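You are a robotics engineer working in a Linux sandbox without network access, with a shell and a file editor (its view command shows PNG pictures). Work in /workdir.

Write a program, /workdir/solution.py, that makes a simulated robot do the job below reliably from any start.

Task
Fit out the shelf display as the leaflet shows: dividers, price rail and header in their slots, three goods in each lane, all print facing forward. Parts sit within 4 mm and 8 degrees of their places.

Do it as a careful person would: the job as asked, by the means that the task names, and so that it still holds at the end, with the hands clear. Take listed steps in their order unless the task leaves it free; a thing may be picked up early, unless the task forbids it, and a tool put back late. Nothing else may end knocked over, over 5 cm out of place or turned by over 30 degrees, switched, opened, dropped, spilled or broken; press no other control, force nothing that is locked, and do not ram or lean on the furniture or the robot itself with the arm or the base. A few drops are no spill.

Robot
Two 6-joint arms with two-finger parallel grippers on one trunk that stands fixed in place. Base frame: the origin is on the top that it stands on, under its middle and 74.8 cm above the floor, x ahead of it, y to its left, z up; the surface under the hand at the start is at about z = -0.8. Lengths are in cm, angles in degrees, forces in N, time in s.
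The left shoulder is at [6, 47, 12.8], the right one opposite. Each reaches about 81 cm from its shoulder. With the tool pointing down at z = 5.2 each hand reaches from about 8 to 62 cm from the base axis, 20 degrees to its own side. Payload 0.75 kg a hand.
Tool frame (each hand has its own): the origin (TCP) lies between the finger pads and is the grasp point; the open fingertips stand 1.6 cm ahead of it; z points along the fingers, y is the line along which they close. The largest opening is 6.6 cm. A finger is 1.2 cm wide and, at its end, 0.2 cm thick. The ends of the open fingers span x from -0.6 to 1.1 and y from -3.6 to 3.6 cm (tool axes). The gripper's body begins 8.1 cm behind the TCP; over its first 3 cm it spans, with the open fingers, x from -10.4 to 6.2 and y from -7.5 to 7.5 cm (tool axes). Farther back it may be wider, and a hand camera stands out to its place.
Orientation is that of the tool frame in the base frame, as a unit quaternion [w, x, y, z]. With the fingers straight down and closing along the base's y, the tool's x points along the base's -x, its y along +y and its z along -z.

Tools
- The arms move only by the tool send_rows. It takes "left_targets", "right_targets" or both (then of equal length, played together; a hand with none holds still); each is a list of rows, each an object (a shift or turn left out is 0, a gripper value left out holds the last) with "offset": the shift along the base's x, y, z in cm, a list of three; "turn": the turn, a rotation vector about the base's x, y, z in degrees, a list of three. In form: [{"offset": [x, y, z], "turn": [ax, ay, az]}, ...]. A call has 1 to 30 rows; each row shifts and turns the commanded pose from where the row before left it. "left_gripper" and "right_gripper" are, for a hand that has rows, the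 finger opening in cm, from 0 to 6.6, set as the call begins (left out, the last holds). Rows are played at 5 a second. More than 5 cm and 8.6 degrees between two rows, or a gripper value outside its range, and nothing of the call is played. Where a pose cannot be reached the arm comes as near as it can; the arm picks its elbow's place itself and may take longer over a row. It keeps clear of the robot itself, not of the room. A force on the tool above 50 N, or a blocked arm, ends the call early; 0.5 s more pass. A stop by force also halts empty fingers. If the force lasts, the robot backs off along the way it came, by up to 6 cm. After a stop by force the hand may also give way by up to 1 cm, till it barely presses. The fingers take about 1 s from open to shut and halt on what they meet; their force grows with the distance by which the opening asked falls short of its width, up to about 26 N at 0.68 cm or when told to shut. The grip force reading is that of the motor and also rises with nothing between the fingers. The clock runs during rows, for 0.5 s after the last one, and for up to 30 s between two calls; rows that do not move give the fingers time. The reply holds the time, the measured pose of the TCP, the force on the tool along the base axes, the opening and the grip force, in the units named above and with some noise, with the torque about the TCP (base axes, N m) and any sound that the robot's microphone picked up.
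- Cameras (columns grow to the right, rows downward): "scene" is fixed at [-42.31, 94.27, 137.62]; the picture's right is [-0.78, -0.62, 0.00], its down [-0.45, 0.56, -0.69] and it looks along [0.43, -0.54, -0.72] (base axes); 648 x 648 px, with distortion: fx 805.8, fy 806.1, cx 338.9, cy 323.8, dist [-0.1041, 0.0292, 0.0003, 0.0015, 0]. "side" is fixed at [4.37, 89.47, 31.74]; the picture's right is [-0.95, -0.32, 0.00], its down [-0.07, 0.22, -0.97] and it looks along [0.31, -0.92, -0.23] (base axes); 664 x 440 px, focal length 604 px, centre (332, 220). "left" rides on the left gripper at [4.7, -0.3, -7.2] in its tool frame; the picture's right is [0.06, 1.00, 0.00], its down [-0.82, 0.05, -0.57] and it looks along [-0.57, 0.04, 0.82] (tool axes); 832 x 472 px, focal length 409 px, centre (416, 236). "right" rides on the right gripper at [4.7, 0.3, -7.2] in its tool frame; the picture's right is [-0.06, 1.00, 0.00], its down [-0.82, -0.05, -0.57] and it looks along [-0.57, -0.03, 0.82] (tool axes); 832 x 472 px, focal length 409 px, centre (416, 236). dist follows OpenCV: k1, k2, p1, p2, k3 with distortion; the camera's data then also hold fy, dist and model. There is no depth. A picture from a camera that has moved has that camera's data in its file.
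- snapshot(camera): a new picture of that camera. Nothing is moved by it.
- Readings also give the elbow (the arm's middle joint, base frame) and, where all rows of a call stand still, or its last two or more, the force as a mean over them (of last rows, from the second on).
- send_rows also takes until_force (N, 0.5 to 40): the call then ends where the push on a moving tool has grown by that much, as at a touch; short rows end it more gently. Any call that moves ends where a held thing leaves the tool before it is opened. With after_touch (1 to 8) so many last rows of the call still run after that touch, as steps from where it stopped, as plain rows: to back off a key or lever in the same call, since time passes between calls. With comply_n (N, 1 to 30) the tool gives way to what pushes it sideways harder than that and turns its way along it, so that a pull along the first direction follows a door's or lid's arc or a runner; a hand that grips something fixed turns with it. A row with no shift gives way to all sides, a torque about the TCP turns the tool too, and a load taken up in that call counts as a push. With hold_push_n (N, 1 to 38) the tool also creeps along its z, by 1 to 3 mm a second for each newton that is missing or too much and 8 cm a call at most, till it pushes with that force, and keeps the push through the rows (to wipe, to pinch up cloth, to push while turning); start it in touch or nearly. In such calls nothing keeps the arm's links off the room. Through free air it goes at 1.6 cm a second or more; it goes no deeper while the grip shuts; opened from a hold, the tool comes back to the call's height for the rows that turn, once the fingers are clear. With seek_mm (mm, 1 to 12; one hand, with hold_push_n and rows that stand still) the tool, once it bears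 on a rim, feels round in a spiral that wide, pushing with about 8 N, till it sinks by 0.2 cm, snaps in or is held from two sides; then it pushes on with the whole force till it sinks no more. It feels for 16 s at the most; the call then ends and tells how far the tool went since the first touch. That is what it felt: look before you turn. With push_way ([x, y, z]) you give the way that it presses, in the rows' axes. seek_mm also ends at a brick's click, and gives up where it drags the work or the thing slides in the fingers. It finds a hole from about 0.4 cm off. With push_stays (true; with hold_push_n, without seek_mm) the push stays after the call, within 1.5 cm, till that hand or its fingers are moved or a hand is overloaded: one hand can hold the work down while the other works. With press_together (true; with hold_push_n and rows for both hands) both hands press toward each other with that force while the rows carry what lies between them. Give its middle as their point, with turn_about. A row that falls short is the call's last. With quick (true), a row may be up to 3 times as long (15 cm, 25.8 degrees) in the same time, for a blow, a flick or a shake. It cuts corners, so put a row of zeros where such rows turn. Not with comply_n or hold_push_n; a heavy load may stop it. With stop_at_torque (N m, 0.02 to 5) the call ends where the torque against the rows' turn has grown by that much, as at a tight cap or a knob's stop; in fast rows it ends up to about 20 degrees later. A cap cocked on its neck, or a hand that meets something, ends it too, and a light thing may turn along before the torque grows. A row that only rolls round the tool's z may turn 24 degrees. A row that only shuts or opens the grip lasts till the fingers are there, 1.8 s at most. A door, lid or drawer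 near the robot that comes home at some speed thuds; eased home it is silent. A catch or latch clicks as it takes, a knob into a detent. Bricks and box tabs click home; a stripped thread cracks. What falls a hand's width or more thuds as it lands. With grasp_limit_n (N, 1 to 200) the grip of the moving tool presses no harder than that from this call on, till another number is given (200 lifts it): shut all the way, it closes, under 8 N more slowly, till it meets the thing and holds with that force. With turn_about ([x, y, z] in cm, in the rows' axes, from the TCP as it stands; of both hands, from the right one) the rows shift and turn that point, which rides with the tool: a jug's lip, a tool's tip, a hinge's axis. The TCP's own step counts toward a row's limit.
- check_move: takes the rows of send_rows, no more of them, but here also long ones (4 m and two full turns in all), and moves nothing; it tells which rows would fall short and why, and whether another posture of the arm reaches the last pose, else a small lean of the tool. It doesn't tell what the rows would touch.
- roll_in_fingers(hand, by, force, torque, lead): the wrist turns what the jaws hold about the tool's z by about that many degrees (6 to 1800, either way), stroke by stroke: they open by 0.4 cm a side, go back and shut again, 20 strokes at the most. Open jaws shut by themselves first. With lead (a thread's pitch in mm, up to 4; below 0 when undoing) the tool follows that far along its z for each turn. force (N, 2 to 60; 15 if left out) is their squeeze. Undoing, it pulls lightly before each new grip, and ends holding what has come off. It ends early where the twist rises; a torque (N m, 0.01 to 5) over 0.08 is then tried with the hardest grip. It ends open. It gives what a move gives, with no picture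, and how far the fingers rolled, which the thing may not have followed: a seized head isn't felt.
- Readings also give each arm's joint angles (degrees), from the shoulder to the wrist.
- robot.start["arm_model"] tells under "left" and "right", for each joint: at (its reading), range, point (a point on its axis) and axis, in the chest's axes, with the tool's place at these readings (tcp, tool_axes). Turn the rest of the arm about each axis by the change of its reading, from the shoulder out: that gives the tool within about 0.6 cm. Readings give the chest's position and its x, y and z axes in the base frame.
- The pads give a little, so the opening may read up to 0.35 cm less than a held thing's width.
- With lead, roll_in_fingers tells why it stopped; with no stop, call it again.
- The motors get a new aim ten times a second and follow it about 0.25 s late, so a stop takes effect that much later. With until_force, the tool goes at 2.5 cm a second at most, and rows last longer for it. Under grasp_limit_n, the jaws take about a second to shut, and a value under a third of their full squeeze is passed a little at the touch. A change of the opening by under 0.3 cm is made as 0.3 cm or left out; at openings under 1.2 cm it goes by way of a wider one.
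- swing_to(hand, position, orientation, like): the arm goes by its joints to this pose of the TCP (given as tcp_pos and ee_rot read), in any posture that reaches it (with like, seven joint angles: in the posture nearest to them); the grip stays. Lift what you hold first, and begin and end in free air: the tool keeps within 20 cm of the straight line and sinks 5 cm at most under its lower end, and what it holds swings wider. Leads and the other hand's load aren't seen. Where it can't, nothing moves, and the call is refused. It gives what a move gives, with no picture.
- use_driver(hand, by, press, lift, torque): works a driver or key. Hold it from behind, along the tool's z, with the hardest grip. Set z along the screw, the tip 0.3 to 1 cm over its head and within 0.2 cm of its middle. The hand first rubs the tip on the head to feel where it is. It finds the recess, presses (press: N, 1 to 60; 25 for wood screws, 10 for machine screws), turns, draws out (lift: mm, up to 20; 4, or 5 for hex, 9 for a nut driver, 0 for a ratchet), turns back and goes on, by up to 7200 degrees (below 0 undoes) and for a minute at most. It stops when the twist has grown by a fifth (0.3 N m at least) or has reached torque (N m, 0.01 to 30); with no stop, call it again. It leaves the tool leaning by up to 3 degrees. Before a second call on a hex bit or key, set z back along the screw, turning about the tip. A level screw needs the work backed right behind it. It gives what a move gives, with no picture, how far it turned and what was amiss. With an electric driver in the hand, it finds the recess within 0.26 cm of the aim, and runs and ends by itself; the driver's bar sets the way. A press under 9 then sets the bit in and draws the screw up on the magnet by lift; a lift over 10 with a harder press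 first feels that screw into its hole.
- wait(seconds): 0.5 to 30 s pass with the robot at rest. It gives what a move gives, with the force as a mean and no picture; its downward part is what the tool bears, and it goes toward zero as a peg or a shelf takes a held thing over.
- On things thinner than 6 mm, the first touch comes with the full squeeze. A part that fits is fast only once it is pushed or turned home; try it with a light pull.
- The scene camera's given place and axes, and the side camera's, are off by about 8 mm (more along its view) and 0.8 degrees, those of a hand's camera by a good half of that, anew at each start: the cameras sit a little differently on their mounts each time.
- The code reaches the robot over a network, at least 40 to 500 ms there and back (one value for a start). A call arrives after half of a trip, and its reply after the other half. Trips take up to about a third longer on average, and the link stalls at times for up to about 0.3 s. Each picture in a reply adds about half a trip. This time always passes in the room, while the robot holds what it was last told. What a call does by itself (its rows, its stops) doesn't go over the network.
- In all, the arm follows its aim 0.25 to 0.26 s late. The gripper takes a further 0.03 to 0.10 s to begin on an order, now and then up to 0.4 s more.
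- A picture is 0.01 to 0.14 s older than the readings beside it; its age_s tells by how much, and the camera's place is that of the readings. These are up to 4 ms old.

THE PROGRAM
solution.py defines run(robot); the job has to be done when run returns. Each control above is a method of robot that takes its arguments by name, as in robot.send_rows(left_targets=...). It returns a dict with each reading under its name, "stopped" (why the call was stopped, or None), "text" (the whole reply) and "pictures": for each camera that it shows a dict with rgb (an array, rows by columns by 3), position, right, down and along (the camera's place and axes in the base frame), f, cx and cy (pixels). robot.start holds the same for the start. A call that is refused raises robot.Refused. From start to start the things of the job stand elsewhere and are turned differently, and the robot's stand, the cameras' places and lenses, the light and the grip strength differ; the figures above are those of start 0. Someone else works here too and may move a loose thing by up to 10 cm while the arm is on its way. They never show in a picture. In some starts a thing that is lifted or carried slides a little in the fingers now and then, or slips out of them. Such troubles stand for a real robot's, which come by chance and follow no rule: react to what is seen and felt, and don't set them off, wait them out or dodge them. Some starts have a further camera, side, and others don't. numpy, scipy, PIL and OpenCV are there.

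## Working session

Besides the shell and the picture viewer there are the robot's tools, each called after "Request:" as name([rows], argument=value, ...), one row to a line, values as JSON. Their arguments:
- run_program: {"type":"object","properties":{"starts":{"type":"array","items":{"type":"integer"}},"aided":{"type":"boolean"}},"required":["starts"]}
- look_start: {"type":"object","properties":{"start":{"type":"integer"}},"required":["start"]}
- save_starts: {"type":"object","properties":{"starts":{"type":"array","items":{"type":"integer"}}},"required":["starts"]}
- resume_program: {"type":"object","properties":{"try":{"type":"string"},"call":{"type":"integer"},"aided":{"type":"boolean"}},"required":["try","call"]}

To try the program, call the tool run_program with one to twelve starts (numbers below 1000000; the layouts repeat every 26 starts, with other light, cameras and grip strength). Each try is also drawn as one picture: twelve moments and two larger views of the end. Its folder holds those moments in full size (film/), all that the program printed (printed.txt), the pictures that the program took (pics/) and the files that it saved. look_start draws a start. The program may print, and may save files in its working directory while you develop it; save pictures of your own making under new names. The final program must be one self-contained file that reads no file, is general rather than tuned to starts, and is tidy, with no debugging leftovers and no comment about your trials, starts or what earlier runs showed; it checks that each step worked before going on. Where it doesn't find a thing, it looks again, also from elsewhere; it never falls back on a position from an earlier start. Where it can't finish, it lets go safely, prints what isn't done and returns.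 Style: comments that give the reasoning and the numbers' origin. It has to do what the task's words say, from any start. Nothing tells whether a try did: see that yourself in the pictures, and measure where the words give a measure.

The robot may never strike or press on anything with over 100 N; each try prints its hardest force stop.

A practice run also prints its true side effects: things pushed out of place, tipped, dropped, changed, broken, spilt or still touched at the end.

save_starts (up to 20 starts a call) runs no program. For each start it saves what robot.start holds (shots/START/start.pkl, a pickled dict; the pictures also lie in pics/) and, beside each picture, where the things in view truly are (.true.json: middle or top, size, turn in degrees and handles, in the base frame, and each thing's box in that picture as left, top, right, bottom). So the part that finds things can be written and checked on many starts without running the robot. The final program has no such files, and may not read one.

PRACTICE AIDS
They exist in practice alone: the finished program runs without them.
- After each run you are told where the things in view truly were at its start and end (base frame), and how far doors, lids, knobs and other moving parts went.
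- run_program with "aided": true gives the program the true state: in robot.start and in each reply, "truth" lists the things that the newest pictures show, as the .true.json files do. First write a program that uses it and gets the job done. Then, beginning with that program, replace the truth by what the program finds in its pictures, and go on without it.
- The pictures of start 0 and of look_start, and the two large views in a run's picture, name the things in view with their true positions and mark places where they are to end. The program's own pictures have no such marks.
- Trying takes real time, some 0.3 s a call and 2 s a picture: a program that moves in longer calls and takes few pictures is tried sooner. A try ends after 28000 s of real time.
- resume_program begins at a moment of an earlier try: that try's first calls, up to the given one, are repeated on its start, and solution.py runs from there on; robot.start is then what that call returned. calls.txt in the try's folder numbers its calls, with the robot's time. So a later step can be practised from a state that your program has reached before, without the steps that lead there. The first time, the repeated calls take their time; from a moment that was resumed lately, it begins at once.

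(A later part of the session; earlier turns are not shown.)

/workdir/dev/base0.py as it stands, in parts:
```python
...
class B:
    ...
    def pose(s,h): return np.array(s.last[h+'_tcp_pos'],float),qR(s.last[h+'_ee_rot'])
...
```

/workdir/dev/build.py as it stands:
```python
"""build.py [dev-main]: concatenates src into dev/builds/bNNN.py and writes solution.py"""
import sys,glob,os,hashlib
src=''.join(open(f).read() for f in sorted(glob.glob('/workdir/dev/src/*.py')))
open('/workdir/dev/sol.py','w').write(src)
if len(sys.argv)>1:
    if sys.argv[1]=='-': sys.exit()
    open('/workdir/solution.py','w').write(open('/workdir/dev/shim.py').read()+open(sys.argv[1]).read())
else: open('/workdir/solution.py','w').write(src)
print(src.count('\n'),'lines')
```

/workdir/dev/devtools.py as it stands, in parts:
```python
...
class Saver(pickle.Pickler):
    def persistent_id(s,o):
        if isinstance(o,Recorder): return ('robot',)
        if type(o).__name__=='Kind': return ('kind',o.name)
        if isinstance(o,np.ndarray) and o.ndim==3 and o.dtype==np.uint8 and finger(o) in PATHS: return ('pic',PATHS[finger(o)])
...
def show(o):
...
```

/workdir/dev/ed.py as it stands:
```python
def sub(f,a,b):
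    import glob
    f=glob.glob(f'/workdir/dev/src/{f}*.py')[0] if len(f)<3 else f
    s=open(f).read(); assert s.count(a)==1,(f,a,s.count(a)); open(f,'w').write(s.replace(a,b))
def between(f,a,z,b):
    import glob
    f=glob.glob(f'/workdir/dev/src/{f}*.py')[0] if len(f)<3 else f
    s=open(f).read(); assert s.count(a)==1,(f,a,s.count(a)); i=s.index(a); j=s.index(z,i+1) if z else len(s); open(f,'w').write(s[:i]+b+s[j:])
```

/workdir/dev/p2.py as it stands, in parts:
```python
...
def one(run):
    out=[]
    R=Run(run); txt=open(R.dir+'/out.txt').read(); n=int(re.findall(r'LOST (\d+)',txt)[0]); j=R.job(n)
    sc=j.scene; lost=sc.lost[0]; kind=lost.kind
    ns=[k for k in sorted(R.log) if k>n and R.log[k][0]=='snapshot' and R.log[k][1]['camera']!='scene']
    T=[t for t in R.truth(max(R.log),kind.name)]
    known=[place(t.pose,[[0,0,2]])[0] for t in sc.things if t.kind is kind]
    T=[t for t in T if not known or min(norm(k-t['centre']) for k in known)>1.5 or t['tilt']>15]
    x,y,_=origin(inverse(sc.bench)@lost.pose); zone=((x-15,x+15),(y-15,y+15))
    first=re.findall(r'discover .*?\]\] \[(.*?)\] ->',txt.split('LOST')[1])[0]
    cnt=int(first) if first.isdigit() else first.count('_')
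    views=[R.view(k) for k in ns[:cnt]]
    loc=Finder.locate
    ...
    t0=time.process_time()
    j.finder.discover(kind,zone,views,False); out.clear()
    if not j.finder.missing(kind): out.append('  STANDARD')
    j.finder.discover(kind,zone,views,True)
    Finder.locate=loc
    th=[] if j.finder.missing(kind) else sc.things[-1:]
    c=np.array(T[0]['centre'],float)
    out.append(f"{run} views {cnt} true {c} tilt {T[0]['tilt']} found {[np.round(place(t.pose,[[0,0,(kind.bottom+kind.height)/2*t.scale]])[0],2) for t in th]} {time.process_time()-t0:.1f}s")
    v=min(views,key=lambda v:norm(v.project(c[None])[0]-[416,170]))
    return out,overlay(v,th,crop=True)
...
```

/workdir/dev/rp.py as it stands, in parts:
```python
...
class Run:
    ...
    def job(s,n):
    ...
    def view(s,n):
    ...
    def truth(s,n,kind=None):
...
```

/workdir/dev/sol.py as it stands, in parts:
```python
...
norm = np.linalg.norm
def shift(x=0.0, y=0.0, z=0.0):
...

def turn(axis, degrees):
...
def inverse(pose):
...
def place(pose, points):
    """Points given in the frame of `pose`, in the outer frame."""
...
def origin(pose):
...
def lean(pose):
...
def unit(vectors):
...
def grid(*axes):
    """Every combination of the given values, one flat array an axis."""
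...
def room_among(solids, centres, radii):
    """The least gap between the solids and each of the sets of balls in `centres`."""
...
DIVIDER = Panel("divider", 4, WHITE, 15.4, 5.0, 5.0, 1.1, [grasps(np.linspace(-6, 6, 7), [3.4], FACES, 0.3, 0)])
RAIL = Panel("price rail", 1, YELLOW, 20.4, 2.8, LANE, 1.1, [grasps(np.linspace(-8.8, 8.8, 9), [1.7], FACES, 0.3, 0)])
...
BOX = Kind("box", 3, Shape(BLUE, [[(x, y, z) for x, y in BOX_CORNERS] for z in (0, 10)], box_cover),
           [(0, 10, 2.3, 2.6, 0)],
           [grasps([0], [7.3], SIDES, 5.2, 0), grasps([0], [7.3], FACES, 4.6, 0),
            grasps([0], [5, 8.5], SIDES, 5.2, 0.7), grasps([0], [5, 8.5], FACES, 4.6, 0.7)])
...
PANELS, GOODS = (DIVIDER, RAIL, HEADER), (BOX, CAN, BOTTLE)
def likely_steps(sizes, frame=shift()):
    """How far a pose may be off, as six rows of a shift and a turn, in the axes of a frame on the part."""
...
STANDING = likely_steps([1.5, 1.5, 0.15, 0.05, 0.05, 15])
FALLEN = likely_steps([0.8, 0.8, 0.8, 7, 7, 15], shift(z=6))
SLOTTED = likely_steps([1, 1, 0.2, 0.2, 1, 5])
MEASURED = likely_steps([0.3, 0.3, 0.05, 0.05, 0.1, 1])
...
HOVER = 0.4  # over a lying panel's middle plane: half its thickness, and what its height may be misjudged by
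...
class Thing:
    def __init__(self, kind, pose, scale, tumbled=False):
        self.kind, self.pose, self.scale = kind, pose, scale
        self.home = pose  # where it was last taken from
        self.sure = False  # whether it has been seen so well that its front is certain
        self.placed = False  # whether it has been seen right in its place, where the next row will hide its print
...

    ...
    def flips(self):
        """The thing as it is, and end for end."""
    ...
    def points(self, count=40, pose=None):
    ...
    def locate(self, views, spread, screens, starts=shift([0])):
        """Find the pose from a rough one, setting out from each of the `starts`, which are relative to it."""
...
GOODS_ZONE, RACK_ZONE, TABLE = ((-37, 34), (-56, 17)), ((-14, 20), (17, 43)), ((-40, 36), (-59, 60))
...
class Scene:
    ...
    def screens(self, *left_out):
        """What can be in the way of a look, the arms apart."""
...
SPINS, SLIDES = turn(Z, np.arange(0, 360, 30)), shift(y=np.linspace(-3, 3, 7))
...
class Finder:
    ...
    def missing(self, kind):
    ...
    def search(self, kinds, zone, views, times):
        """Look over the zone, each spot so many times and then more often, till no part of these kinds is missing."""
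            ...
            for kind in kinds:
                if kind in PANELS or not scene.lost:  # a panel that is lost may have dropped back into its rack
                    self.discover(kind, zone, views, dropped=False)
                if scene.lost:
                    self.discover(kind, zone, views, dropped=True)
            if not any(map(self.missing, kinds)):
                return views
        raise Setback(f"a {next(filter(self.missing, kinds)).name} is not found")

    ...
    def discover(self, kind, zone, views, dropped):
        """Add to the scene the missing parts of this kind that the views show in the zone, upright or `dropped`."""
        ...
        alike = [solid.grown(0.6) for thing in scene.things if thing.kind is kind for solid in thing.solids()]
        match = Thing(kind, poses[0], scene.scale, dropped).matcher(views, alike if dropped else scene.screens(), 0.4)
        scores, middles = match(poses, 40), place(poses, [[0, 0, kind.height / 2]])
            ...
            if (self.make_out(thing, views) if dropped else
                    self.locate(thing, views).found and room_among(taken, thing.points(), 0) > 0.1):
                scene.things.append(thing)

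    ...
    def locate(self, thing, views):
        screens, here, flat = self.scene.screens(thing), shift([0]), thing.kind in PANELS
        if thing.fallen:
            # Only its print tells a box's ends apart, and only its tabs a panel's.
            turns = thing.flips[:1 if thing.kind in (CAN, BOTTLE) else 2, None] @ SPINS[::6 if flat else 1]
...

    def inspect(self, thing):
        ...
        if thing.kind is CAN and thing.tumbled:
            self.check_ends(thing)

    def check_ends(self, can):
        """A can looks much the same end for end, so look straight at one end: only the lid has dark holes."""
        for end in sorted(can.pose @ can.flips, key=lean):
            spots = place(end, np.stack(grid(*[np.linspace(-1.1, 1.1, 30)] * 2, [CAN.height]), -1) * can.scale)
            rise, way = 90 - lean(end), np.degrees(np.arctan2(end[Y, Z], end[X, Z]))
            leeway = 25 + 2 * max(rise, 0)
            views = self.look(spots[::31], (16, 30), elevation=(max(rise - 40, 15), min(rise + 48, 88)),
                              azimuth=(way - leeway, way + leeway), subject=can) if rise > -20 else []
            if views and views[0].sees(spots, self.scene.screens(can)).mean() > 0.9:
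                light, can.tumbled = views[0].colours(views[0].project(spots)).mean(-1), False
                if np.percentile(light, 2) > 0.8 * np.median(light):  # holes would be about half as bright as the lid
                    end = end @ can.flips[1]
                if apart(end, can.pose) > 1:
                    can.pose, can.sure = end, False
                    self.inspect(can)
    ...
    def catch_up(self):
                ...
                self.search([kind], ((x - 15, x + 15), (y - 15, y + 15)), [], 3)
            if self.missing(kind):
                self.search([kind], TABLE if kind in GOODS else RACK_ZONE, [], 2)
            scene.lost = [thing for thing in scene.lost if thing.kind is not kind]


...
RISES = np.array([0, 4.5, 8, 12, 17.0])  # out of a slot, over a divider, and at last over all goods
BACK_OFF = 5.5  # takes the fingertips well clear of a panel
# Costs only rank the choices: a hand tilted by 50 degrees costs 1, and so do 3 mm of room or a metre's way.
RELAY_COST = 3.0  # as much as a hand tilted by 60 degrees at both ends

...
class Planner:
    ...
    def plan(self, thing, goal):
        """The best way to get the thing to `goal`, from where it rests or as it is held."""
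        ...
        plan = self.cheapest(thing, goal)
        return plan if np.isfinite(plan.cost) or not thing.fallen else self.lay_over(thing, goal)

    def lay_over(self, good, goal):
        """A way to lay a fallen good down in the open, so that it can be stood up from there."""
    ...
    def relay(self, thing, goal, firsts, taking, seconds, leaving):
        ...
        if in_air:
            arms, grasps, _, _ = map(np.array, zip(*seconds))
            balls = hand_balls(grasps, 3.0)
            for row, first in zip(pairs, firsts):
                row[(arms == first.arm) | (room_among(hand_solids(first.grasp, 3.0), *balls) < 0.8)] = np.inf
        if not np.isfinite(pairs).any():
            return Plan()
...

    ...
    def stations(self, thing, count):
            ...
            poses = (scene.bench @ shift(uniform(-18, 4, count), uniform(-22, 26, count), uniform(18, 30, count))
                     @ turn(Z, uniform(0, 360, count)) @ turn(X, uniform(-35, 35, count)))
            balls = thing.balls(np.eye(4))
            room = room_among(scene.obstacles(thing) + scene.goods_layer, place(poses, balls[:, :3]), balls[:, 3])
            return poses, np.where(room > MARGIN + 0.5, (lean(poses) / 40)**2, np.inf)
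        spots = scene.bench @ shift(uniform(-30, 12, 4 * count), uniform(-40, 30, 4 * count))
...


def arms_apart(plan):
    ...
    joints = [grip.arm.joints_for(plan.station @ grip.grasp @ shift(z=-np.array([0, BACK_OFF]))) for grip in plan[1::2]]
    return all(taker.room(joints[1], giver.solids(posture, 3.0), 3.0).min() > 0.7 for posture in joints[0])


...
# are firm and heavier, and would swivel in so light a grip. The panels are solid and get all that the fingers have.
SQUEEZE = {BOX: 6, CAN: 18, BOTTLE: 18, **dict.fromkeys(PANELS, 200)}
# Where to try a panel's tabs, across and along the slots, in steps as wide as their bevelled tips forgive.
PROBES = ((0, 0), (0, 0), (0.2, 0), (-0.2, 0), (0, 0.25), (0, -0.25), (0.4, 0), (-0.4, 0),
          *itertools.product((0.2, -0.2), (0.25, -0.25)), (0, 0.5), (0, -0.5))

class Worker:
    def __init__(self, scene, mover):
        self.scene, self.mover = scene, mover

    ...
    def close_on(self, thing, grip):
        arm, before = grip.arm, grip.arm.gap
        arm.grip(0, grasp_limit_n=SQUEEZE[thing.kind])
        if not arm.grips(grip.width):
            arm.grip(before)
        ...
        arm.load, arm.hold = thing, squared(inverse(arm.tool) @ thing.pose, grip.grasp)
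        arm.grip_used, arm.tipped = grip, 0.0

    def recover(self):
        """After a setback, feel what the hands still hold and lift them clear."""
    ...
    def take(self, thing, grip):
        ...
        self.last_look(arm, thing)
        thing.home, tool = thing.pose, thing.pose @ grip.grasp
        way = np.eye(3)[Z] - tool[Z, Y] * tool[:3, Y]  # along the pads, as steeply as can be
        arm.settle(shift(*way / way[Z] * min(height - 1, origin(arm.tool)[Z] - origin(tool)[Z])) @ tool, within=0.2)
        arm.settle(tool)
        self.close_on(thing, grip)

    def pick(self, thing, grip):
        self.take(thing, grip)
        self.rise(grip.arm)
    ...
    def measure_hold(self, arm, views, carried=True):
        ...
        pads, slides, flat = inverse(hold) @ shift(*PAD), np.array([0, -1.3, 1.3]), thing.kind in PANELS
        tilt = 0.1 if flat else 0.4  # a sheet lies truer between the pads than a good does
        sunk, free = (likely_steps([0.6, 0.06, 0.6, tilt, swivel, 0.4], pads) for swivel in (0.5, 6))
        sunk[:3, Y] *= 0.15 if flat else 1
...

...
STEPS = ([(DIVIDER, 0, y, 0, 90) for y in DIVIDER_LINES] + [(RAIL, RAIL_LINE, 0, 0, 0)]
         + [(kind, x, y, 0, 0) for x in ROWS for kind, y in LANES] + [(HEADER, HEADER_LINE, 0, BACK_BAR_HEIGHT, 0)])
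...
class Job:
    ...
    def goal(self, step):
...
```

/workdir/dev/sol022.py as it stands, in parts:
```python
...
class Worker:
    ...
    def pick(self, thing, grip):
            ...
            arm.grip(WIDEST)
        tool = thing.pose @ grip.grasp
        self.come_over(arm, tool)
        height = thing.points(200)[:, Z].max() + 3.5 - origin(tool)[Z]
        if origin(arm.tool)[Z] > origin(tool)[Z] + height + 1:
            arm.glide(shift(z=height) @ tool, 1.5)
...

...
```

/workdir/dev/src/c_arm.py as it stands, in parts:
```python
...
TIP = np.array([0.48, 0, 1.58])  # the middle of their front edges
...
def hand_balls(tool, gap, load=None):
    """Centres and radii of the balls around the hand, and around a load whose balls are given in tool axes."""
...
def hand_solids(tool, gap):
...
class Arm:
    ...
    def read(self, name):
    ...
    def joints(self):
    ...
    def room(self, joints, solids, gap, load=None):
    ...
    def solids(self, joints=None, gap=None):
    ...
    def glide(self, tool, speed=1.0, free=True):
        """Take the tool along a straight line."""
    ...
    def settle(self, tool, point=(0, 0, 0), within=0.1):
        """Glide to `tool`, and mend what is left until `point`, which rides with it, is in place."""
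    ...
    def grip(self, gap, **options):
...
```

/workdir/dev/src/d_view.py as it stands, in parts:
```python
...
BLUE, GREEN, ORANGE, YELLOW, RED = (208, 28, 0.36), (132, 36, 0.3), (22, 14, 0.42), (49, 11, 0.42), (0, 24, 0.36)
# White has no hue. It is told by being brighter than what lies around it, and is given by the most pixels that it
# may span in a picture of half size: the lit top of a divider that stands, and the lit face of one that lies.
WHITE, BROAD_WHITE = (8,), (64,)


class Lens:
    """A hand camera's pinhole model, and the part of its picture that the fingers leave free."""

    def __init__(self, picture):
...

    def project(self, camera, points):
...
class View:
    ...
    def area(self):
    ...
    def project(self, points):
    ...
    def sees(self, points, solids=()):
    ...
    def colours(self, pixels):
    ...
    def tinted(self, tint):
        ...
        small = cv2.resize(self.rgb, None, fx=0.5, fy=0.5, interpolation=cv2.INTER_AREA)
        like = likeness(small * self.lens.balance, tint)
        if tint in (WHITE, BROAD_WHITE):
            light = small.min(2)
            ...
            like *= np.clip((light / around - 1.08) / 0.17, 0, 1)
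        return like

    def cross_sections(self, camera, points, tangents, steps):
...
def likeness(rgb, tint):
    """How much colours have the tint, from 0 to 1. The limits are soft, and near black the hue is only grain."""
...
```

View /workdir/view/a.png

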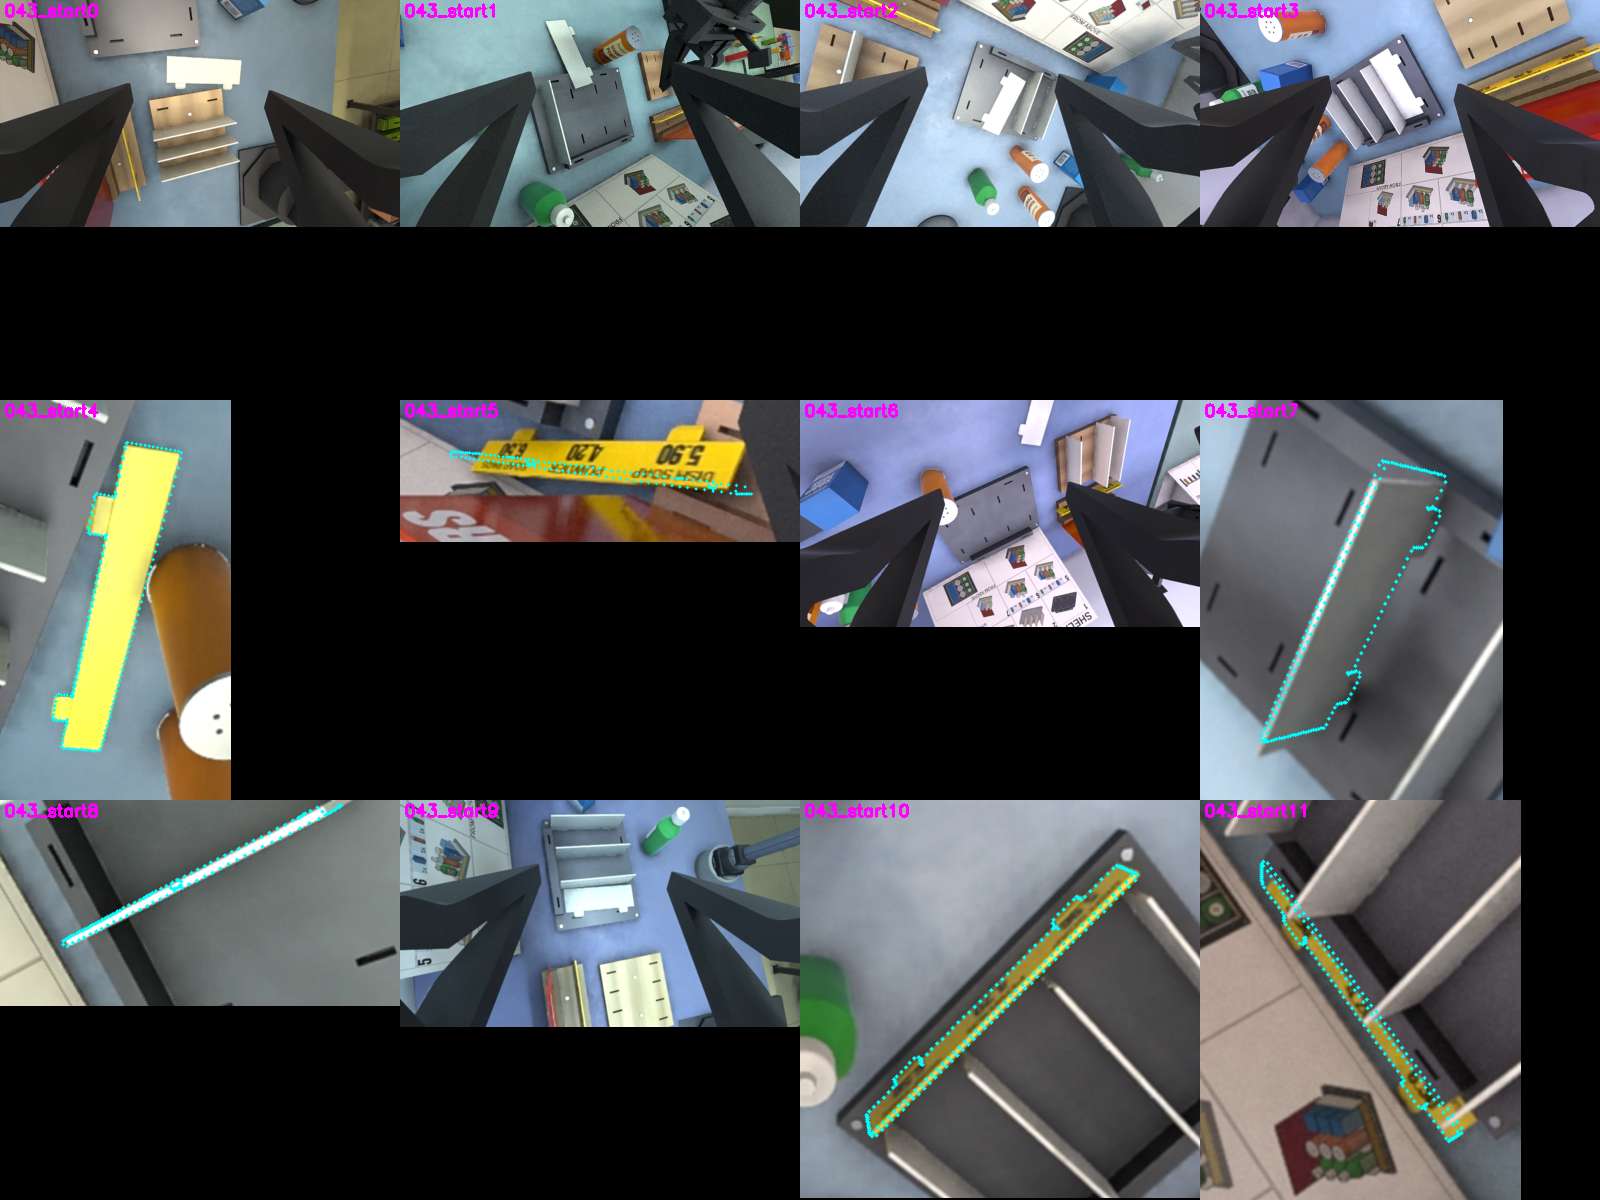

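```bash
cd /workdir/dev; sed -i "s/type(o).__name__=='Kind'/type(o).__name__ in ('Kind','Panel')/" devtools.py; cat > p3.py <<'E'
from rp import *
ims=[]
for s in (0,1,2,3,6,8,9):
    R=Run(f'043_start{s}'); txt=open(R.dir+'/out.txt').read(); n=int(re.findall(r'LOST (\d+)',txt)[0]); j=R.job(n); sc=j.scene
    ns=[k for k in sorted(R.log) if k>n and R.log[k][0]=='snapshot' and R.log[k][1]['camera']!='scene']
    c=np.array([t for t in R.truth(max(R.log),'divider') if t['tilt']>15][0]['centre'],float)
    g=np.stack(grid(np.arange(-20,12,1.),np.arange(-30,17,1.),[0.05]),-1); tab=place(sc.bench,g)
    base=place(sc.display,np.stack(grid(np.arange(-7,7,1.),np.arange(-9,9,1.),[0.05]),-1))
    for k in ns[:4]:
        v=R.view(k); p=c+np.outer(np.arange(-4,5),[1,0,0]); ok=v.sees(p+[0,0,.3],sc.screens())
        if ok.sum()<4: continue
        med=np.median((v.rgb[v.area]*v.lens.balance).min(-1))
        def st(q):
            q=v.colours(v.project(q)); l=q.min(-1)/med; w=q@[1,0,-1]/q.sum(-1)
            return 'l %.2f-%.2f w %+.3f..%+.3f'%(*np.percentile(l,[10,90]),*np.percentile(w,[10,90])) if len(q) else ''
        print(s,k,int(med),'div',st(p[ok]),'| table',st(tab[v.sees(tab,sc.screens())]),'| base',st(base[v.sees(base,sc.screens())&(norm((base-c)[:,1:2],axis=1)>4.5)]))
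E
python3 p3.py
```

```text
0 119 109 div l 1.98-2.01 w +0.032..+0.035 | table l 0.89-1.28 w -0.073..-0.032 | base l 0.90-1.01 w +0.002..+0.010
0 122 90 div l 2.52-2.57 w +0.027..+0.034 | table l 1.12-2.54 w -0.071..+0.028 | base 
0 124 96 div l 2.08-2.11 w +0.032..+0.034 | table l 0.87-2.08 w -0.065..+0.030 | base l 1.09-1.38 w +0.013..+0.023
0 126 91 div l 1.84-2.23 w +0.024..+0.031 | table l 0.84-2.12 w -0.087..+0.025 | base l 0.92-1.08 w -0.001..+0.009
1 129 98 div l 1.37-1.58 w +0.040..+0.051 | table l 0.88-1.51 w -0.041..+0.025 | base l 0.75-1.19 w +0.001..+0.036
1 131 116 div l 1.37-1.55 w +0.041..+0.050 | table l 0.96-1.42 w -0.037..+0.032 | base l 0.68-1.00 w +0.010..+0.027
1 135 138 div l 1.28-1.44 w +0.038..+0.048 | table l 0.78-1.25 w -0.043..-0.015 | base l 0.58-0.75 w +0.005..+0.021
1 138 105 div l 1.42-1.57 w +0.039..+0.046 | table l 0.79-1.52 w -0.048..+0.042 | base l 0.58-0.82 w +0.010..+0.028
2 184 126 div l 1.40-1.77 w +0.032..+0.062 | table l 0.81-1.33 w -0.076..-0.031 | base l 0.74-0.97 w -0.017..+0.023
2 186 144 div l 1.26-1.56 w +0.030..+0.065 | table l 0.75-1.28 w -0.081..-0.033 | base l 0.68-1.06 w -0.003..+0.036
2 189 139 div l 1.69-1.70 w +0.047..+0.049 | table l 0.96-1.27 w -0.048..-0.026 | base l 0.61-1.10 w +0.020..+0.040
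3 228 109 div l 2.02-2.06 w +0.028..+0.048 | table l 0.79-1.32 w -0.103..-0.068 | base l 0.51-1.04 w -0.026..+0.028
3 231 134 div l 1.72-1.72 w +0.044..+0.048 | table l 0.85-1.20 w -0.083..-0.062 | base l 0.53-0.69 w -0.019..-0.005
3 233 116 div l 1.98-1.99 w +0.039..+0.044 | table l 0.91-1.27 w -0.092..-0.075 | base l 0.56-0.76 w -0.027..-0.016
3 235 125 div l 1.79-1.85 w +0.014..+0.042 | table l 0.96-1.39 w -0.089..-0.058 | base l 0.58-0.99 w -0.021..-0.007
6 64 115 div l 1.49-1.71 w +0.009..+0.036 | table l 0.78-1.16 w -0.093..-0.007 | base l 0.82-1.04 w -0.006..+0.004
6 67 119 div l 1.65-1.74 w +0.029..+0.034 | table l 0.90-1.17 w -0.097..-0.062 | base l 0.79-0.95 w -0.005..+0.002
8 184 129 div l 1.74-1.83 w +0.021..+0.029 | table l 0.67-1.65 w -0.069..+0.021 | base l 0.56-0.84 w -0.010..+0.004
8 187 116 div l 1.83-1.92 w +0.030..+0.032 | table l 1.04-1.83 w -0.051..+0.030 | base l 0.71-1.03 w +0.001..+0.014
8 189 115 div l 1.89-2.01 w +0.024..+0.030 | table l 0.90-1.96 w -0.058..+0.027 | base l 0.63-0.96 w -0.013..-0.001
8 191 111 div l 1.92-1.99 w +0.026..+0.029 | table l 1.00-1.73 w -0.061..+0.024 | base l 0.64-0.85 w -0.015..+0.011
9 228 123 div l 1.71-1.73 w +0.061..+0.068 | table l 0.79-1.17 w -0.076..-0.037 | base l 0.60-0.79 w -0.002..+0.013
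9 231 113 div l 1.76-1.78 w +0.071..+0.074 | table l 0.77-1.21 w -0.069..-0.040 | base l 0.73-1.51 w +0.008..+0.063
9 233 107 div l 1.70-1.71 w +0.064..+0.066 | table l 0.73-1.15 w -0.069..-0.044 | base l 0.56-0.72 w -0.002..+0.010
9 237 112 div l 1.68-1.80 w +0.032..+0.039 | table l 0.82-1.17 w -0.060..-0.028 | base l 0.62-0.94 w +0.006..+0.017
```

```bash
cd /workdir/dev; cat > e31.py <<'E'
from ed import *
between('d','# White has no hue.','\n\nclass Lens','''# White has no hue and is told by its brightness: a divider's lit top as it stands, or its lit face as it lies.
WHITE, LYING_WHITE = "white", "lying white"
''')
between('d','''        like = likeness(small * self''','''        return like
''','''        small = small * self.lens.balance
        like, light = likeness(small, tint), small.min(2)
        if tint == WHITE:  # a narrow bright line
            around = cv2.morphologyEx(light, cv2.MORPH_OPEN, np.ones((8, 8))) + 1.0
            like *= np.clip((light / around - 1.08) / 0.17, 0, 1)
        elif tint == LYING_WHITE:  # with red weighed against blue, it is a quarter brighter than the bluish table
            like *= np.clip((small @ [2, 0, -1] / (np.median(light[self.area[::2, ::2]]) + 1) - 1.2) / 0.3, 0, 1)
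''')
sub('d','''        small = small * self.lens.balance
        like, light = likeness(small, tint), small.min(2)
''','''        like, light = likeness(small * self.lens.balance, tint), small.min(2)
''')
sub('d','''            like *= np.clip((small @ [2, 0, -1] / (np.median(light[self.area[::2, ::2]]) + 1) - 1.2) / 0.3, 0, 1)
''','''            around = np.median((small * self.lens.balance)[self.area[::2, ::2]].min(1)) + 1.0
            like *= np.clip((small @ (self.lens.balance * [2, 0, -1]) / around - 1.2) / 0.3, 0, 1)
''')
sub('d','(WHITE, BROAD_WHITE)','(WHITE, LYING_WHITE)')
sub('f','BROAD_WHITE','LYING_WHITE')
sub('i','''                if kind in PANELS or not scene.lost:  # a panel that is lost may have dropped back into its rack
                    self.discover(kind, zone, views, dropped=False)
                if scene.lost:
                    self.discover(kind, zone, views, dropped=True)
''','''                if scene.lost:
                    self.discover(kind, zone, views, dropped=True)
                if kind in PANELS or not scene.lost:  # a panel that is lost may have slid back into its slots
                    self.discover(kind, zone, views, dropped=False)
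''')
sub('i','''        match = Thing(kind, poses[0]''','''        if kind is DIVIDER:  # the leaflet, which is the last of the fittings, is as pale
            alike += scene.fittings[-1:]
        match = Thing(kind, poses[0]''')
sub('i','room_among(taken, thing.points(), 0) > 0.1):','room_among(taken, thing.points(), 0) > 0.1):')
E
PYTHONPATH=. python3 e31.py; python3 build.py -; python3 - <<'E'
s=open('/workdir/dev/p2.py').read()
s=s.replace("""    j.finder.discover(kind,zone,views,False); out.clear()
    if not j.finder.missing(kind): out.append('  STANDARD')
    j.finder.discover(kind,zone,views,True)
    Finder.locate=loc
""","""    j.finder.discover(kind,zone,views,True)
    Finder.locate=loc
    if j.finder.missing(kind):
        j.finder.discover(kind,zone,views,False); out[:]=out[:3]+['  STANDARD']
    else: out[:]=[f'  tries {len(out)//2}']+out[-2:]
""")
open('/workdir/dev/p2.py','w').write(s)
E
python3 p2.py
```

```text
  tries 1
    divider<23.21 16.00 -0.37 h-92.8 l96.2> -> divider<23.39 20.54 -0.61 h-95.9 l90.5> [0.71 0.74 0.  ] True room -0.10
    divider<23.57 20.37 -0.67 h83.5 l82.7> -> divider<23.38 20.51 -0.60 h-96.3 l90.5> [ 0.71  0.74 -0.  ] True room -0.02
043_start0 views 4 true [23.5 17.9 -0.6] tilt 90 found [array([23.14, 18.57, -0.63])] 2.8s
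  tries 1
    divider<21.37 -6.38 4.27 h-104.5 l139.3> -> divider<21.48 -1.84 0.57 h-73.5 l87.5> [0.75 0.76 0.  ] True room -0.11
    divider<21.55 -3.69 2.49 h104.7 l49.7> -> divider<21.47 -1.85 0.55 h-73.7 l86.8> [0.75 0.76 0.  ] True room -0.11
043_start1 views 4 true [21.8 -3.9  0.6] tilt 89 found [array([21.74, -3.67,  0.65])] 3.0s
  tries 1
    divider<37.53 -8.13 -0.96 h-97.9 l89.9> -> divider<36.10 -7.95 -0.48 h-86.9 l91.0> [0.73 0.48 0.  ] True room -1.41
    divider<37.20 -3.87 1.17 h80.0 l94.3> -> divider<36.94 -3.49 1.02 h-99.4 l91.8> [0.75 0.7  0.  ] True room 0.00
043_start2 views 3 true [36.3 -5.5  1. ] tilt 90 found [array([36.63, -5.31,  0.96])] 1.9s
  tries 1
    divider<32.94 11.94 1.77 h91.8 l92.0> -> divider<32.61 12.12 1.71 h-86.0 l92.7> [0.8  0.75 0.  ] True room -0.07
    divider<33.16 6.91 1.38 h-86.4 l90.0> -> divider<32.60 12.09 1.70 h-85.9 l93.1> [0.8  0.76 0.  ] True room -0.11
043_start3 views 4 true [32.8  9.8  1.6] tilt 90 found [array([32.76, 10.08,  1.59])] 2.6s
  tries 1
    price rail<26.52 1.79 -0.02 h14.2 l103.5> -> price rail<26.66 2.02 -0.20 h15.5 l97.1> [ 0.72  0.62 -0.  ] True room -0.10
    price rail<24.11 2.08 -0.27 h-164.1 l74.5> -> price rail<26.68 2.02 -0.23 h-164.6 l92.3> [0.73 0.6  0.  ] True room 0.09
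043_start4 views 4 true [25.8  2.  -0.5] tilt 90 found [array([25.85,  1.79, -0.26])] 2.8s
    price rail<44.53 11.28 2.74 h-2.0 l171.6> -> price rail<45.71 11.59 -0.11 h-162.4 l7.4> [0.52 0.76 0.  ] True room -1.58
    price rail<44.78 11.39 1.49 h-161.7 l18.4> -> price rail<45.68 11.16 2.84 h144.0 l172.0> [0.46 0.69 0.  ] True room -1.09
    price rail<44.78 11.37 1.38 h-161.1 l18.5> -> price rail<45.68 11.20 2.84 h147.1 l171.9> [0.46 0.68 0.  ] True room -1.12
  STANDARD
043_start5 views 4 true [43.6 11.2  1.9] tilt 56 found [array([45.18, 11.2 ,  1.76])] 8.7s
  tries 1
    divider<16.21 12.58 -0.23 h56.0 l76.1> -> divider<13.41 8.74 0.15 h-125.1 l92.2> [0.65 0.71 0.  ] True room 0.24
    divider<13.42 9.56 0.58 h-126.3 l103.2> -> divider<13.43 8.77 0.08 h-125.8 l91.2> [0.65 0.69 0.  ] True room 0.24
043_start6 views 3 true [14.5 11.  -0.3] tilt 90 found [array([14.57, 10.4 ,  0.07])] 2.0s
    divider<14.80 -1.39 4.60 h-30.1 l174.2> -> divider<13.69 -2.06 1.11 h-180.0 l6.2> [0.18 0.66 0.  ] False room 0.19
    divider<14.50 -0.68 0.42 h168.5 l17.2> -> divider<15.22 -1.54 4.73 h-12.7 l173.3> [ 0.14  0.56 -0.21] False room -0.03
    divider<16.63 -3.22 1.80 h-168.6 l14.7> -> divider<17.84 -4.56 2.55 h-9.7 l19.6> [ 0.17  0.45 -0.29] False room -0.17
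  STANDARD
043_start7 views 4 true [30.9 -2.3  4.9] tilt 4 found [array([31.22, -1.51,  3.23])] 5.8s
  tries 1
    divider<36.62 13.70 1.35 h-73.1 l120.3> -> divider<35.51 17.56 -0.55 h-78.0 l71.0> [0.74 0.74 0.  ] True room -0.11
    divider<35.40 17.42 -0.58 h103.8 l78.2> -> divider<35.51 17.55 -0.52 h-77.9 l70.9> [0.74 0.74 0.  ] True room -0.08
043_start8 views 4 true [35.9 15.6  0.1] tilt 72 found [array([35.91, 15.85,  0.06])] 2.8s
  tries 1
    divider<32.61 3.90 1.47 h-90.6 l89.6> -> divider<32.67 8.80 1.65 h-87.8 l89.6> [0.69 0.74 0.  ] True room 0.10
    divider<32.85 8.01 1.88 h87.9 l94.0> -> divider<32.68 8.79 1.75 h91.6 l91.7> [0.68 0.75 0.  ] True room 0.04
043_start9 views 4 true [32.8  6.9  1.6] tilt 90 found [array([32.74,  6.83,  1.66])] 2.6s
  tries 1
    price rail<25.15 0.33 4.45 h14.3 l177.9> -> price rail<25.32 -0.93 2.19 h-171.1 l0.5> [0.7  0.69 0.  ] True room 0.24
    price rail<25.29 0.11 1.94 h19.1 l18.2> -> price rail<25.34 -0.93 4.82 h-24.4 l179.7> [0.56 0.57 0.  ] True room 0.84
043_start10 views 4 true [25.7 -1.   3. ] tilt 0 found [array([25.33, -0.92,  3.  ])] 2.8s
  tries 1
    price rail<42.43 6.30 2.56 h-175.9 l139.3> -> price rail<44.64 6.36 0.41 h11.7 l56.9> [0.43 0.59 0.  ] True room 0.02
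    price rail<43.33 6.60 4.93 h13.0 l39.7> -> price rail<42.18 6.15 3.22 h14.3 l139.1> [0.3  0.54 0.  ] False room 0.60
043_start11 views 3 true [44.4  6.3  0. ] tilt 90 found [array([43.94,  6.23,  0.87])] 2.2s
```

View /workdir/view/a.png

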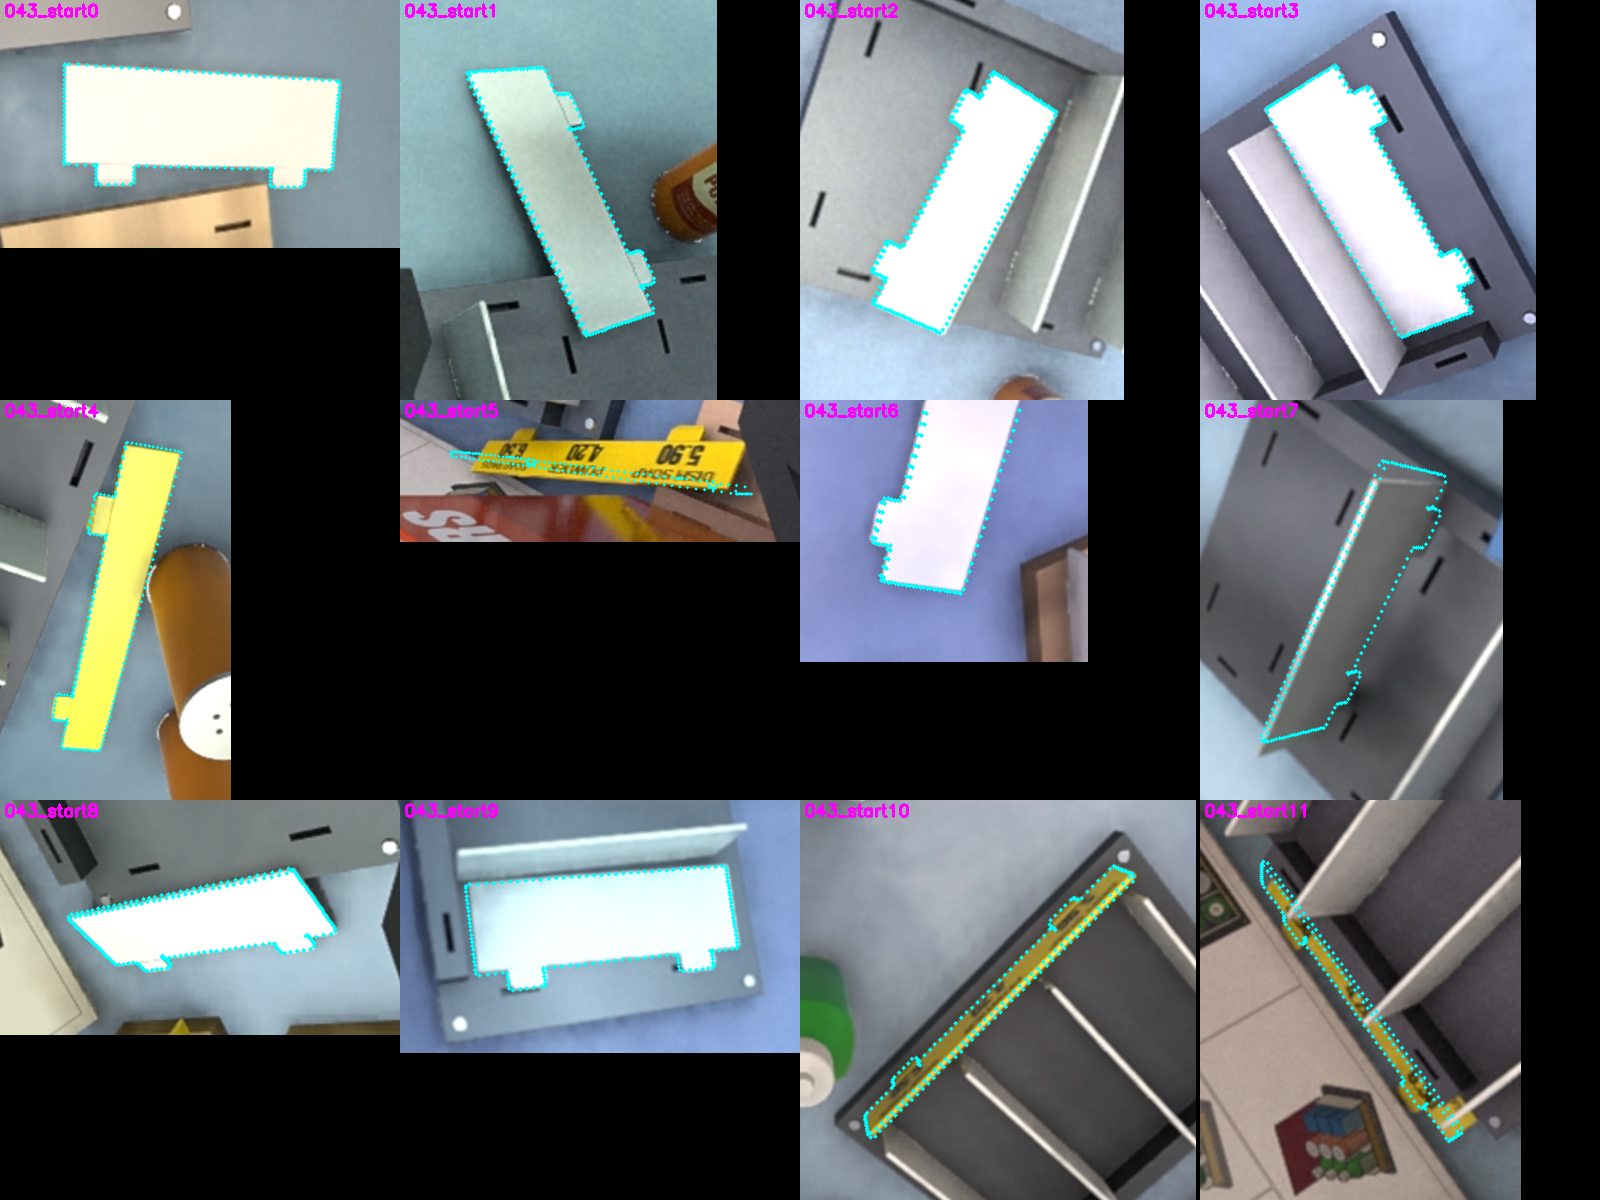

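```bash
cd /workdir/dev; cat > e32.py <<'E'
from ed import *
sub('f','FALLEN = likely_steps([0.8, 0.8, 0.8, 7, 7, 15], shift(z=6))\n','')
between('i','''            # Only its print tells a box's ends apart, and''','''            if thing.fallen:
                return sighting''','''            turns = thing.flips[:2 if thing.kind is BOX else 1, None] @ SPINS  # only its print tells a box's ends apart
            if flat:  # its long edges fit however it is rolled about them
                turns = (thing.middle @ turn(Y, np.arange(0, 360, 30)) @ inverse(thing.middle))[:, None] @ SPINS[::6]
            spread = likely_steps([0.8, 0.8, 0.8, 7, 7, 15], thing.middle)
            thing.locate(views, spread, screens, here if thing.sure else np.concatenate(turns))
            sighting = thing.locate(views, spread / 2, screens, SLIDES if flat else shift(z=np.linspace(-1.5, 1.5, 7)))
''')
sub('i','''            self.check_ends(thing)

''','''            self.check_ends(thing)
        if thing.kind is RAIL and thing.tumbled:
            self.check_faces(thing, views)

    def check_faces(self, rail, views):
        """The rail has the same colour on both faces, so see whether the one in best view has the dark prices."""
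        spots = place(rail.pose, np.stack(grid([0], np.arange(-8, 8, 0.1), np.arange(0.5, 2.4, 0.2)), -1) * rail.scale)
        sights = [(view, spots[view.sees(spots, self.scene.screens(rail))],
                   -unit(origin(inverse(rail.pose) @ view.pose))[X]) for view in views]
        view, spots, frontal = max(sights, key=lambda sight: len(sight[1]) * abs(sight[2]))
        if len(spots):
            light = view.colours(view.project(spots)).mean(-1)
            if (np.percentile(light, 4) < 0.65 * np.median(light)) != (frontal > 0):
                rail.pose = rail.pose @ turn(Z, 180)

''')
sub('i','''            if self.missing(kind):
                self.search([kind], TABLE if kind in GOODS else RACK_ZONE, [], 2)
''','''            if self.missing(kind):
                self.search([kind], TABLE, [], 2)
            scene.things[-1].home = scene.lost[0].home
''')
sub('f','''        self.home = pose  # where it was last taken from
''','''        self.home = pose  # where it last stood
''')
sub('j','''        return plan if np.isfinite(plan.cost) or not thing.fallen else self.lay_over(thing, goal)
''','''        return self.lay_over(thing, goal) if np.isinf(plan.cost) and thing.fallen and thing.kind in GOODS else plan
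''')
sub('j','''                row[(arms == first.arm) | (room_among(hand_solids(first.grasp, 3.0), *balls) < 0.8)] = np.inf
''','''                giver = hand_solids(first.grasp, first.width + AJAR)
                row[(arms == first.arm) | (room_among(giver, *balls) < 0.8)] = np.inf
''')
sub('j','''            arms, grasps, _, _ = map(np.array, zip(*seconds))
            balls = hand_balls(grasps, 3.0)
''','''            arms, grasps, widths, _ = map(np.array, zip(*seconds))
            balls = hand_balls(grasps, widths + AJAR)
''')
sub('j','''    return all(taker.room(joints[1], giver.solids(posture, 3.0), 3.0).min() > 0.7 for posture in joints[0])''','''    gaps = plan.first.width + AJAR, plan.second.width + AJAR
    return all(taker.room(joints[1], giver.solids(posture, gaps[0]), gaps[1]).min() > 0.7 for posture in joints[0])''')
sub('j','''well clear of a panel
''','''well clear of a panel
AJAR = 2.7  # how much wider than a grip the fingers count while a panel changes hands, with a cm to spare
''')
sub('j','''@ turn(Z, uniform(0, 360, count)) @ turn(X, uniform(-35, 35, count)))
''','''@ turn(Z, uniform(0, 360, count)) @ turn(X, uniform(-35, 35, count)))
            if thing.fallen:  # a hand on its rim is square to one on its faces, so they share the tilt
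                poses = poses @ turn(Y, uniform(-70, 70, count))
''')
sub('k','''        thing.home, tool = thing.pose, thing.pose @ grip.grasp
''','''        tool = thing.pose @ grip.grasp
        if thing.kind in GOODS or not thing.fallen:
            thing.home = thing.pose
''')
sub('k','''        arm.settle(tool)
        self.close_on(thing, grip)
''','''        arm.settle(tool)
        if by_rim(thing, grip):  # to get hold of so low a rim, the fingertips have to bear on what it lies on
            arm.glide(tool @ shift(z=HOVER + 0.5), 0.2, free=False)
        self.close_on(thing, grip)
''')
sub('k','''        arm.grip(0, grasp_limit_n=SQUEEZE[thing.kind])
''','''        arm.grip(0, grasp_limit_n=RIM_SQUEEZE if by_rim(thing, grip) else SQUEEZE[thing.kind])
''')
sub('k','''        arm.grip_used, arm.tipped = grip, 0.0
''','''        arm.grip_used, arm.tipped = grip, 0.0
        thing.tumbled &= thing.kind in GOODS or by_rim(thing, grip)
''')
sub('k','''**dict.fromkeys(PANELS, 200)}
''','''**dict.fromkeys(PANELS, 200)}
RIM_SQUEEZE = 12  # edge to edge a panel is squeezed far less, so that it does not buckle
''')
sub('k','''

class Worker:''','''

def by_rim(thing, grip):
    return thing.kind in PANELS and grip.width > 1


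class Worker:''')
sub('k','''        tilt = 0.1 if flat else 0.4  # a sheet lies truer between the pads than a good does
''','''        # A sheet's faces lie truer between the pads than a good does, and its rim less so.
        tilt = 1.5 if by_rim(thing, arm.grip_used) else 0.1 if flat else 0.4
''')
E
PYTHONPATH=. python3 e32.py; python3 build.py -; sed -n '/def grips(self, width/,/^$/p' src/c_arm.py; python3 - <<'E'
s=open('/workdir/dev/p2.py').read()
s=s.replace("""    v=min(views""","""    if th:
        t=th[0]; st=[x for x in STEPS if x not in j.done][0]
        if kind is RAIL: j.finder.check_faces(t,views); out.append(f'   front normal {-t.pose[:3,0]}')
        t0=time.process_time(); p=j.planner.plan(t,j.goal(st))
        g=lambda q:q and f'{q.arm.side} w{q.width:.1f} at {place(q.grasp,[TIP])[0]} lean {180-lean(t.pose@q.grasp):.0f}/{180-lean(q.grasp):.0f}'
        out.append(f'   plan {p.cost:.1f} {g(p.first)} -> {show(p.station)} -> {g(p.second)} {time.process_time()-t0:.1f}s')
    v=min(views""")
s=s.replace("+out[-2:]","")
open('/workdir/dev/p2.py','w').write(s)
E
python3 p2.py | grep -v False
```

```text
    def grips(self, width):
        """Whether the shut fingers have something this wide between them; the pads give by 1 to 3 mm."""
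        return self.gap > 0.1 and abs(self.gap + 0.15 - width) < 0.55

  tries 1
043_start0 views 4 true [23.5 17.9 -0.6] tilt 90 found [array([23.16, 18.56, -0.66])] 5.2s
   plan 9.1 left w5.1 at [ 0.39 -2.64  2.54] lean 14/90 -> <31.10 1.00 18.42 h57.2 l30.8> -> right w0.3 at [-0.    2.16  2.57] lean 90/0 0.1s
  tries 1
043_start1 views 4 true [21.8 -3.9  0.6] tilt 89 found [array([21.73, -3.65,  0.6 ])] 5.6s
   plan 10.3 left w4.7 at [0.4  2.37 2.37] lean 8/90 -> <27.03 10.60 26.30 h54.1 l38.1> -> right w0.3 at [-0.   -3.93  2.35] lean 89/0 0.1s
  tries 1
043_start2 views 3 true [36.3 -5.5  1. ] tilt 90 found [array([36.65, -5.28,  1.02])] 3.2s
   plan 10.6 left w1.9 at [-0.4  -4.73 -0.85] lean 3/90 -> <28.49 -16.29 21.00 h-109.8 l28.2> -> right w0.3 at [-0.    3.66  2.34] lean 88/0 0.1s
  tries 1
043_start3 views 4 true [32.8  9.8  1.6] tilt 90 found [array([32.76, 10.08,  1.62])] 4.1s
   plan 11.5 right w2.1 at [-0.39 -5.18 -0.83] lean 18/75 -> <36.69 -8.17 29.55 h89.4 l45.5> -> left w0.3 at [-0.   -0.28  2.68] lean 93/10 0.1s
  tries 1
043_start4 views 4 true [25.8  2.  -0.5] tilt 90 found [array([25.83,  1.8 , -0.31])] 5.6s
   front normal [-0.01 -0.01 -1.  ]
   plan 14.0 left w2.0 at [ 0.4   6.71 -0.91] lean 1/90 -> <21.54 -5.23 23.81 h49.9 l25.5> -> right w0.3 at [-0.   -6.43  0.88] lean 89/10 0.1s
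  tries 1
043_start5 views 4 true [43.6 11.2  1.9] tilt 56 found [array([44.1 , 10.77,  1.74])] 5.3s
   front normal [-0.5  -0.27  0.82]
   plan 9.9 left w2.2 at [-0.39  7.13 -0.87] lean 20/75 -> <25.00 -0.49 21.49 h-44.7 l45.3> -> right w0.3 at [-0.   -0.13  0.96] lean 56/0 0.1s
  tries 1
043_start6 views 3 true [14.5 11.  -0.3] tilt 90 found [array([14.59, 10.44,  0.06])] 3.1s
   plan 8.8 left w2.1 at [-0.4  -5.19 -0.93] lean 2/90 -> <23.41 0.75 28.65 h-95.5 l24.6> -> right w0.3 at [-0.    2.5   2.74] lean 91/20 0.1s
  STANDARD
043_start7 views 4 true [30.9 -2.3  4.9] tilt 4 found [array([31.22, -1.51,  3.23])] 9.7s
   plan 1.0 right w0.3 at [-0.   -0.13  2.47] lean 0/0 -> None -> None 0.0s
  tries 1
043_start8 views 4 true [35.9 15.6  0.1] tilt 72 found [array([35.92, 15.86,  0.05])] 4.6s
   plan 9.9 left w1.9 at [-0.39 -4.76 -0.75] lean 4/75 -> <27.26 -2.16 19.61 h-85.9 l38.9> -> right w0.3 at [-0.    1.48  2.45] lean 72/20 0.1s
  tries 1
043_start9 views 4 true [32.8  6.9  1.6] tilt 90 found [array([32.76,  6.85,  1.63])] 3.7s
   plan 11.5 right w2.0 at [ 0.39  5.07 -0.81] lean 13/75 -> <17.76 7.37 21.78 h-48.2 l16.7> -> left w0.3 at [-0.    1.9   2.57] lean 88/0 0.1s
  tries 1
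043_start10 views 4 true [25.7 -1.   3. ] tilt 0 found [array([25.32, -0.94,  2.99])] 5.0s
   front normal [-0.99 -0.16  0.01]
   plan 1.9 right w0.3 at [-0.   -0.13  0.74] lean 0/0 -> None -> None 0.1s
  tries 1
043_start11 views 3 true [44.4  6.3  0. ] tilt 90 found [array([44.01,  6.24,  0.8 ])] 3.7s
   front normal [0.52 0.11 0.85]
   plan inf left w0.3 at [-0.   -9.44  1.02] lean 62/30 -> None -> None 0.0s
```

```bash
cd /workdir/dev; echo short > pdrop.txt; cat resume.txt; cat m_all.py shim.py; python3 build.py m_pdrop.py
```

```text
def main(robot):
    adv=Job.advance; rec=Worker.recover
    def advance(job,step):
        save(job,f'ck{robot.n}.pkl'); print('CK',robot.n,show(step),'t',robot.t)
        adv(job,step)
        if step in job.done: print('OFF',step[0].name,difference(job.goal(step),job.done[step].pose))
    def recover(w):
        print('SETBACK',robot.n,sys.exc_info()[1]); rec(w)
    Job.advance=advance; Worker.recover=recover
    Thing.placed=False; trace(sol)
    if robot.start['t']>1:
        R=open('/workdir/dev/resume.txt').read().split()
        job=restore(f'/workdir/runs/{R[0]}/ck{R[1]}.pkl',robot); job.scene.arms[0].link.reading=robot.start; robot.n=int(R[1])
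        Job.__new__=lambda c,*a:job; Job.__init__=lambda *a:None; Finder.survey=lambda f:None
    sol.run(robot)
import os
os.environ['OPENBLAS_NUM_THREADS']='1'
import sys,pickle,time,traceback
sys.path.insert(0,'/workdir/dev')
import sol
from sol import *
from devtools import *
def run(robot):
    rec=Recorder(robot)
    try: main(rec)
    except BaseException:
        traceback.print_exc(file=sys.stdout); print(traceback.format_exc()[-500:],file=rec.stdout)
    finally: rec.close()
2426 lines
```

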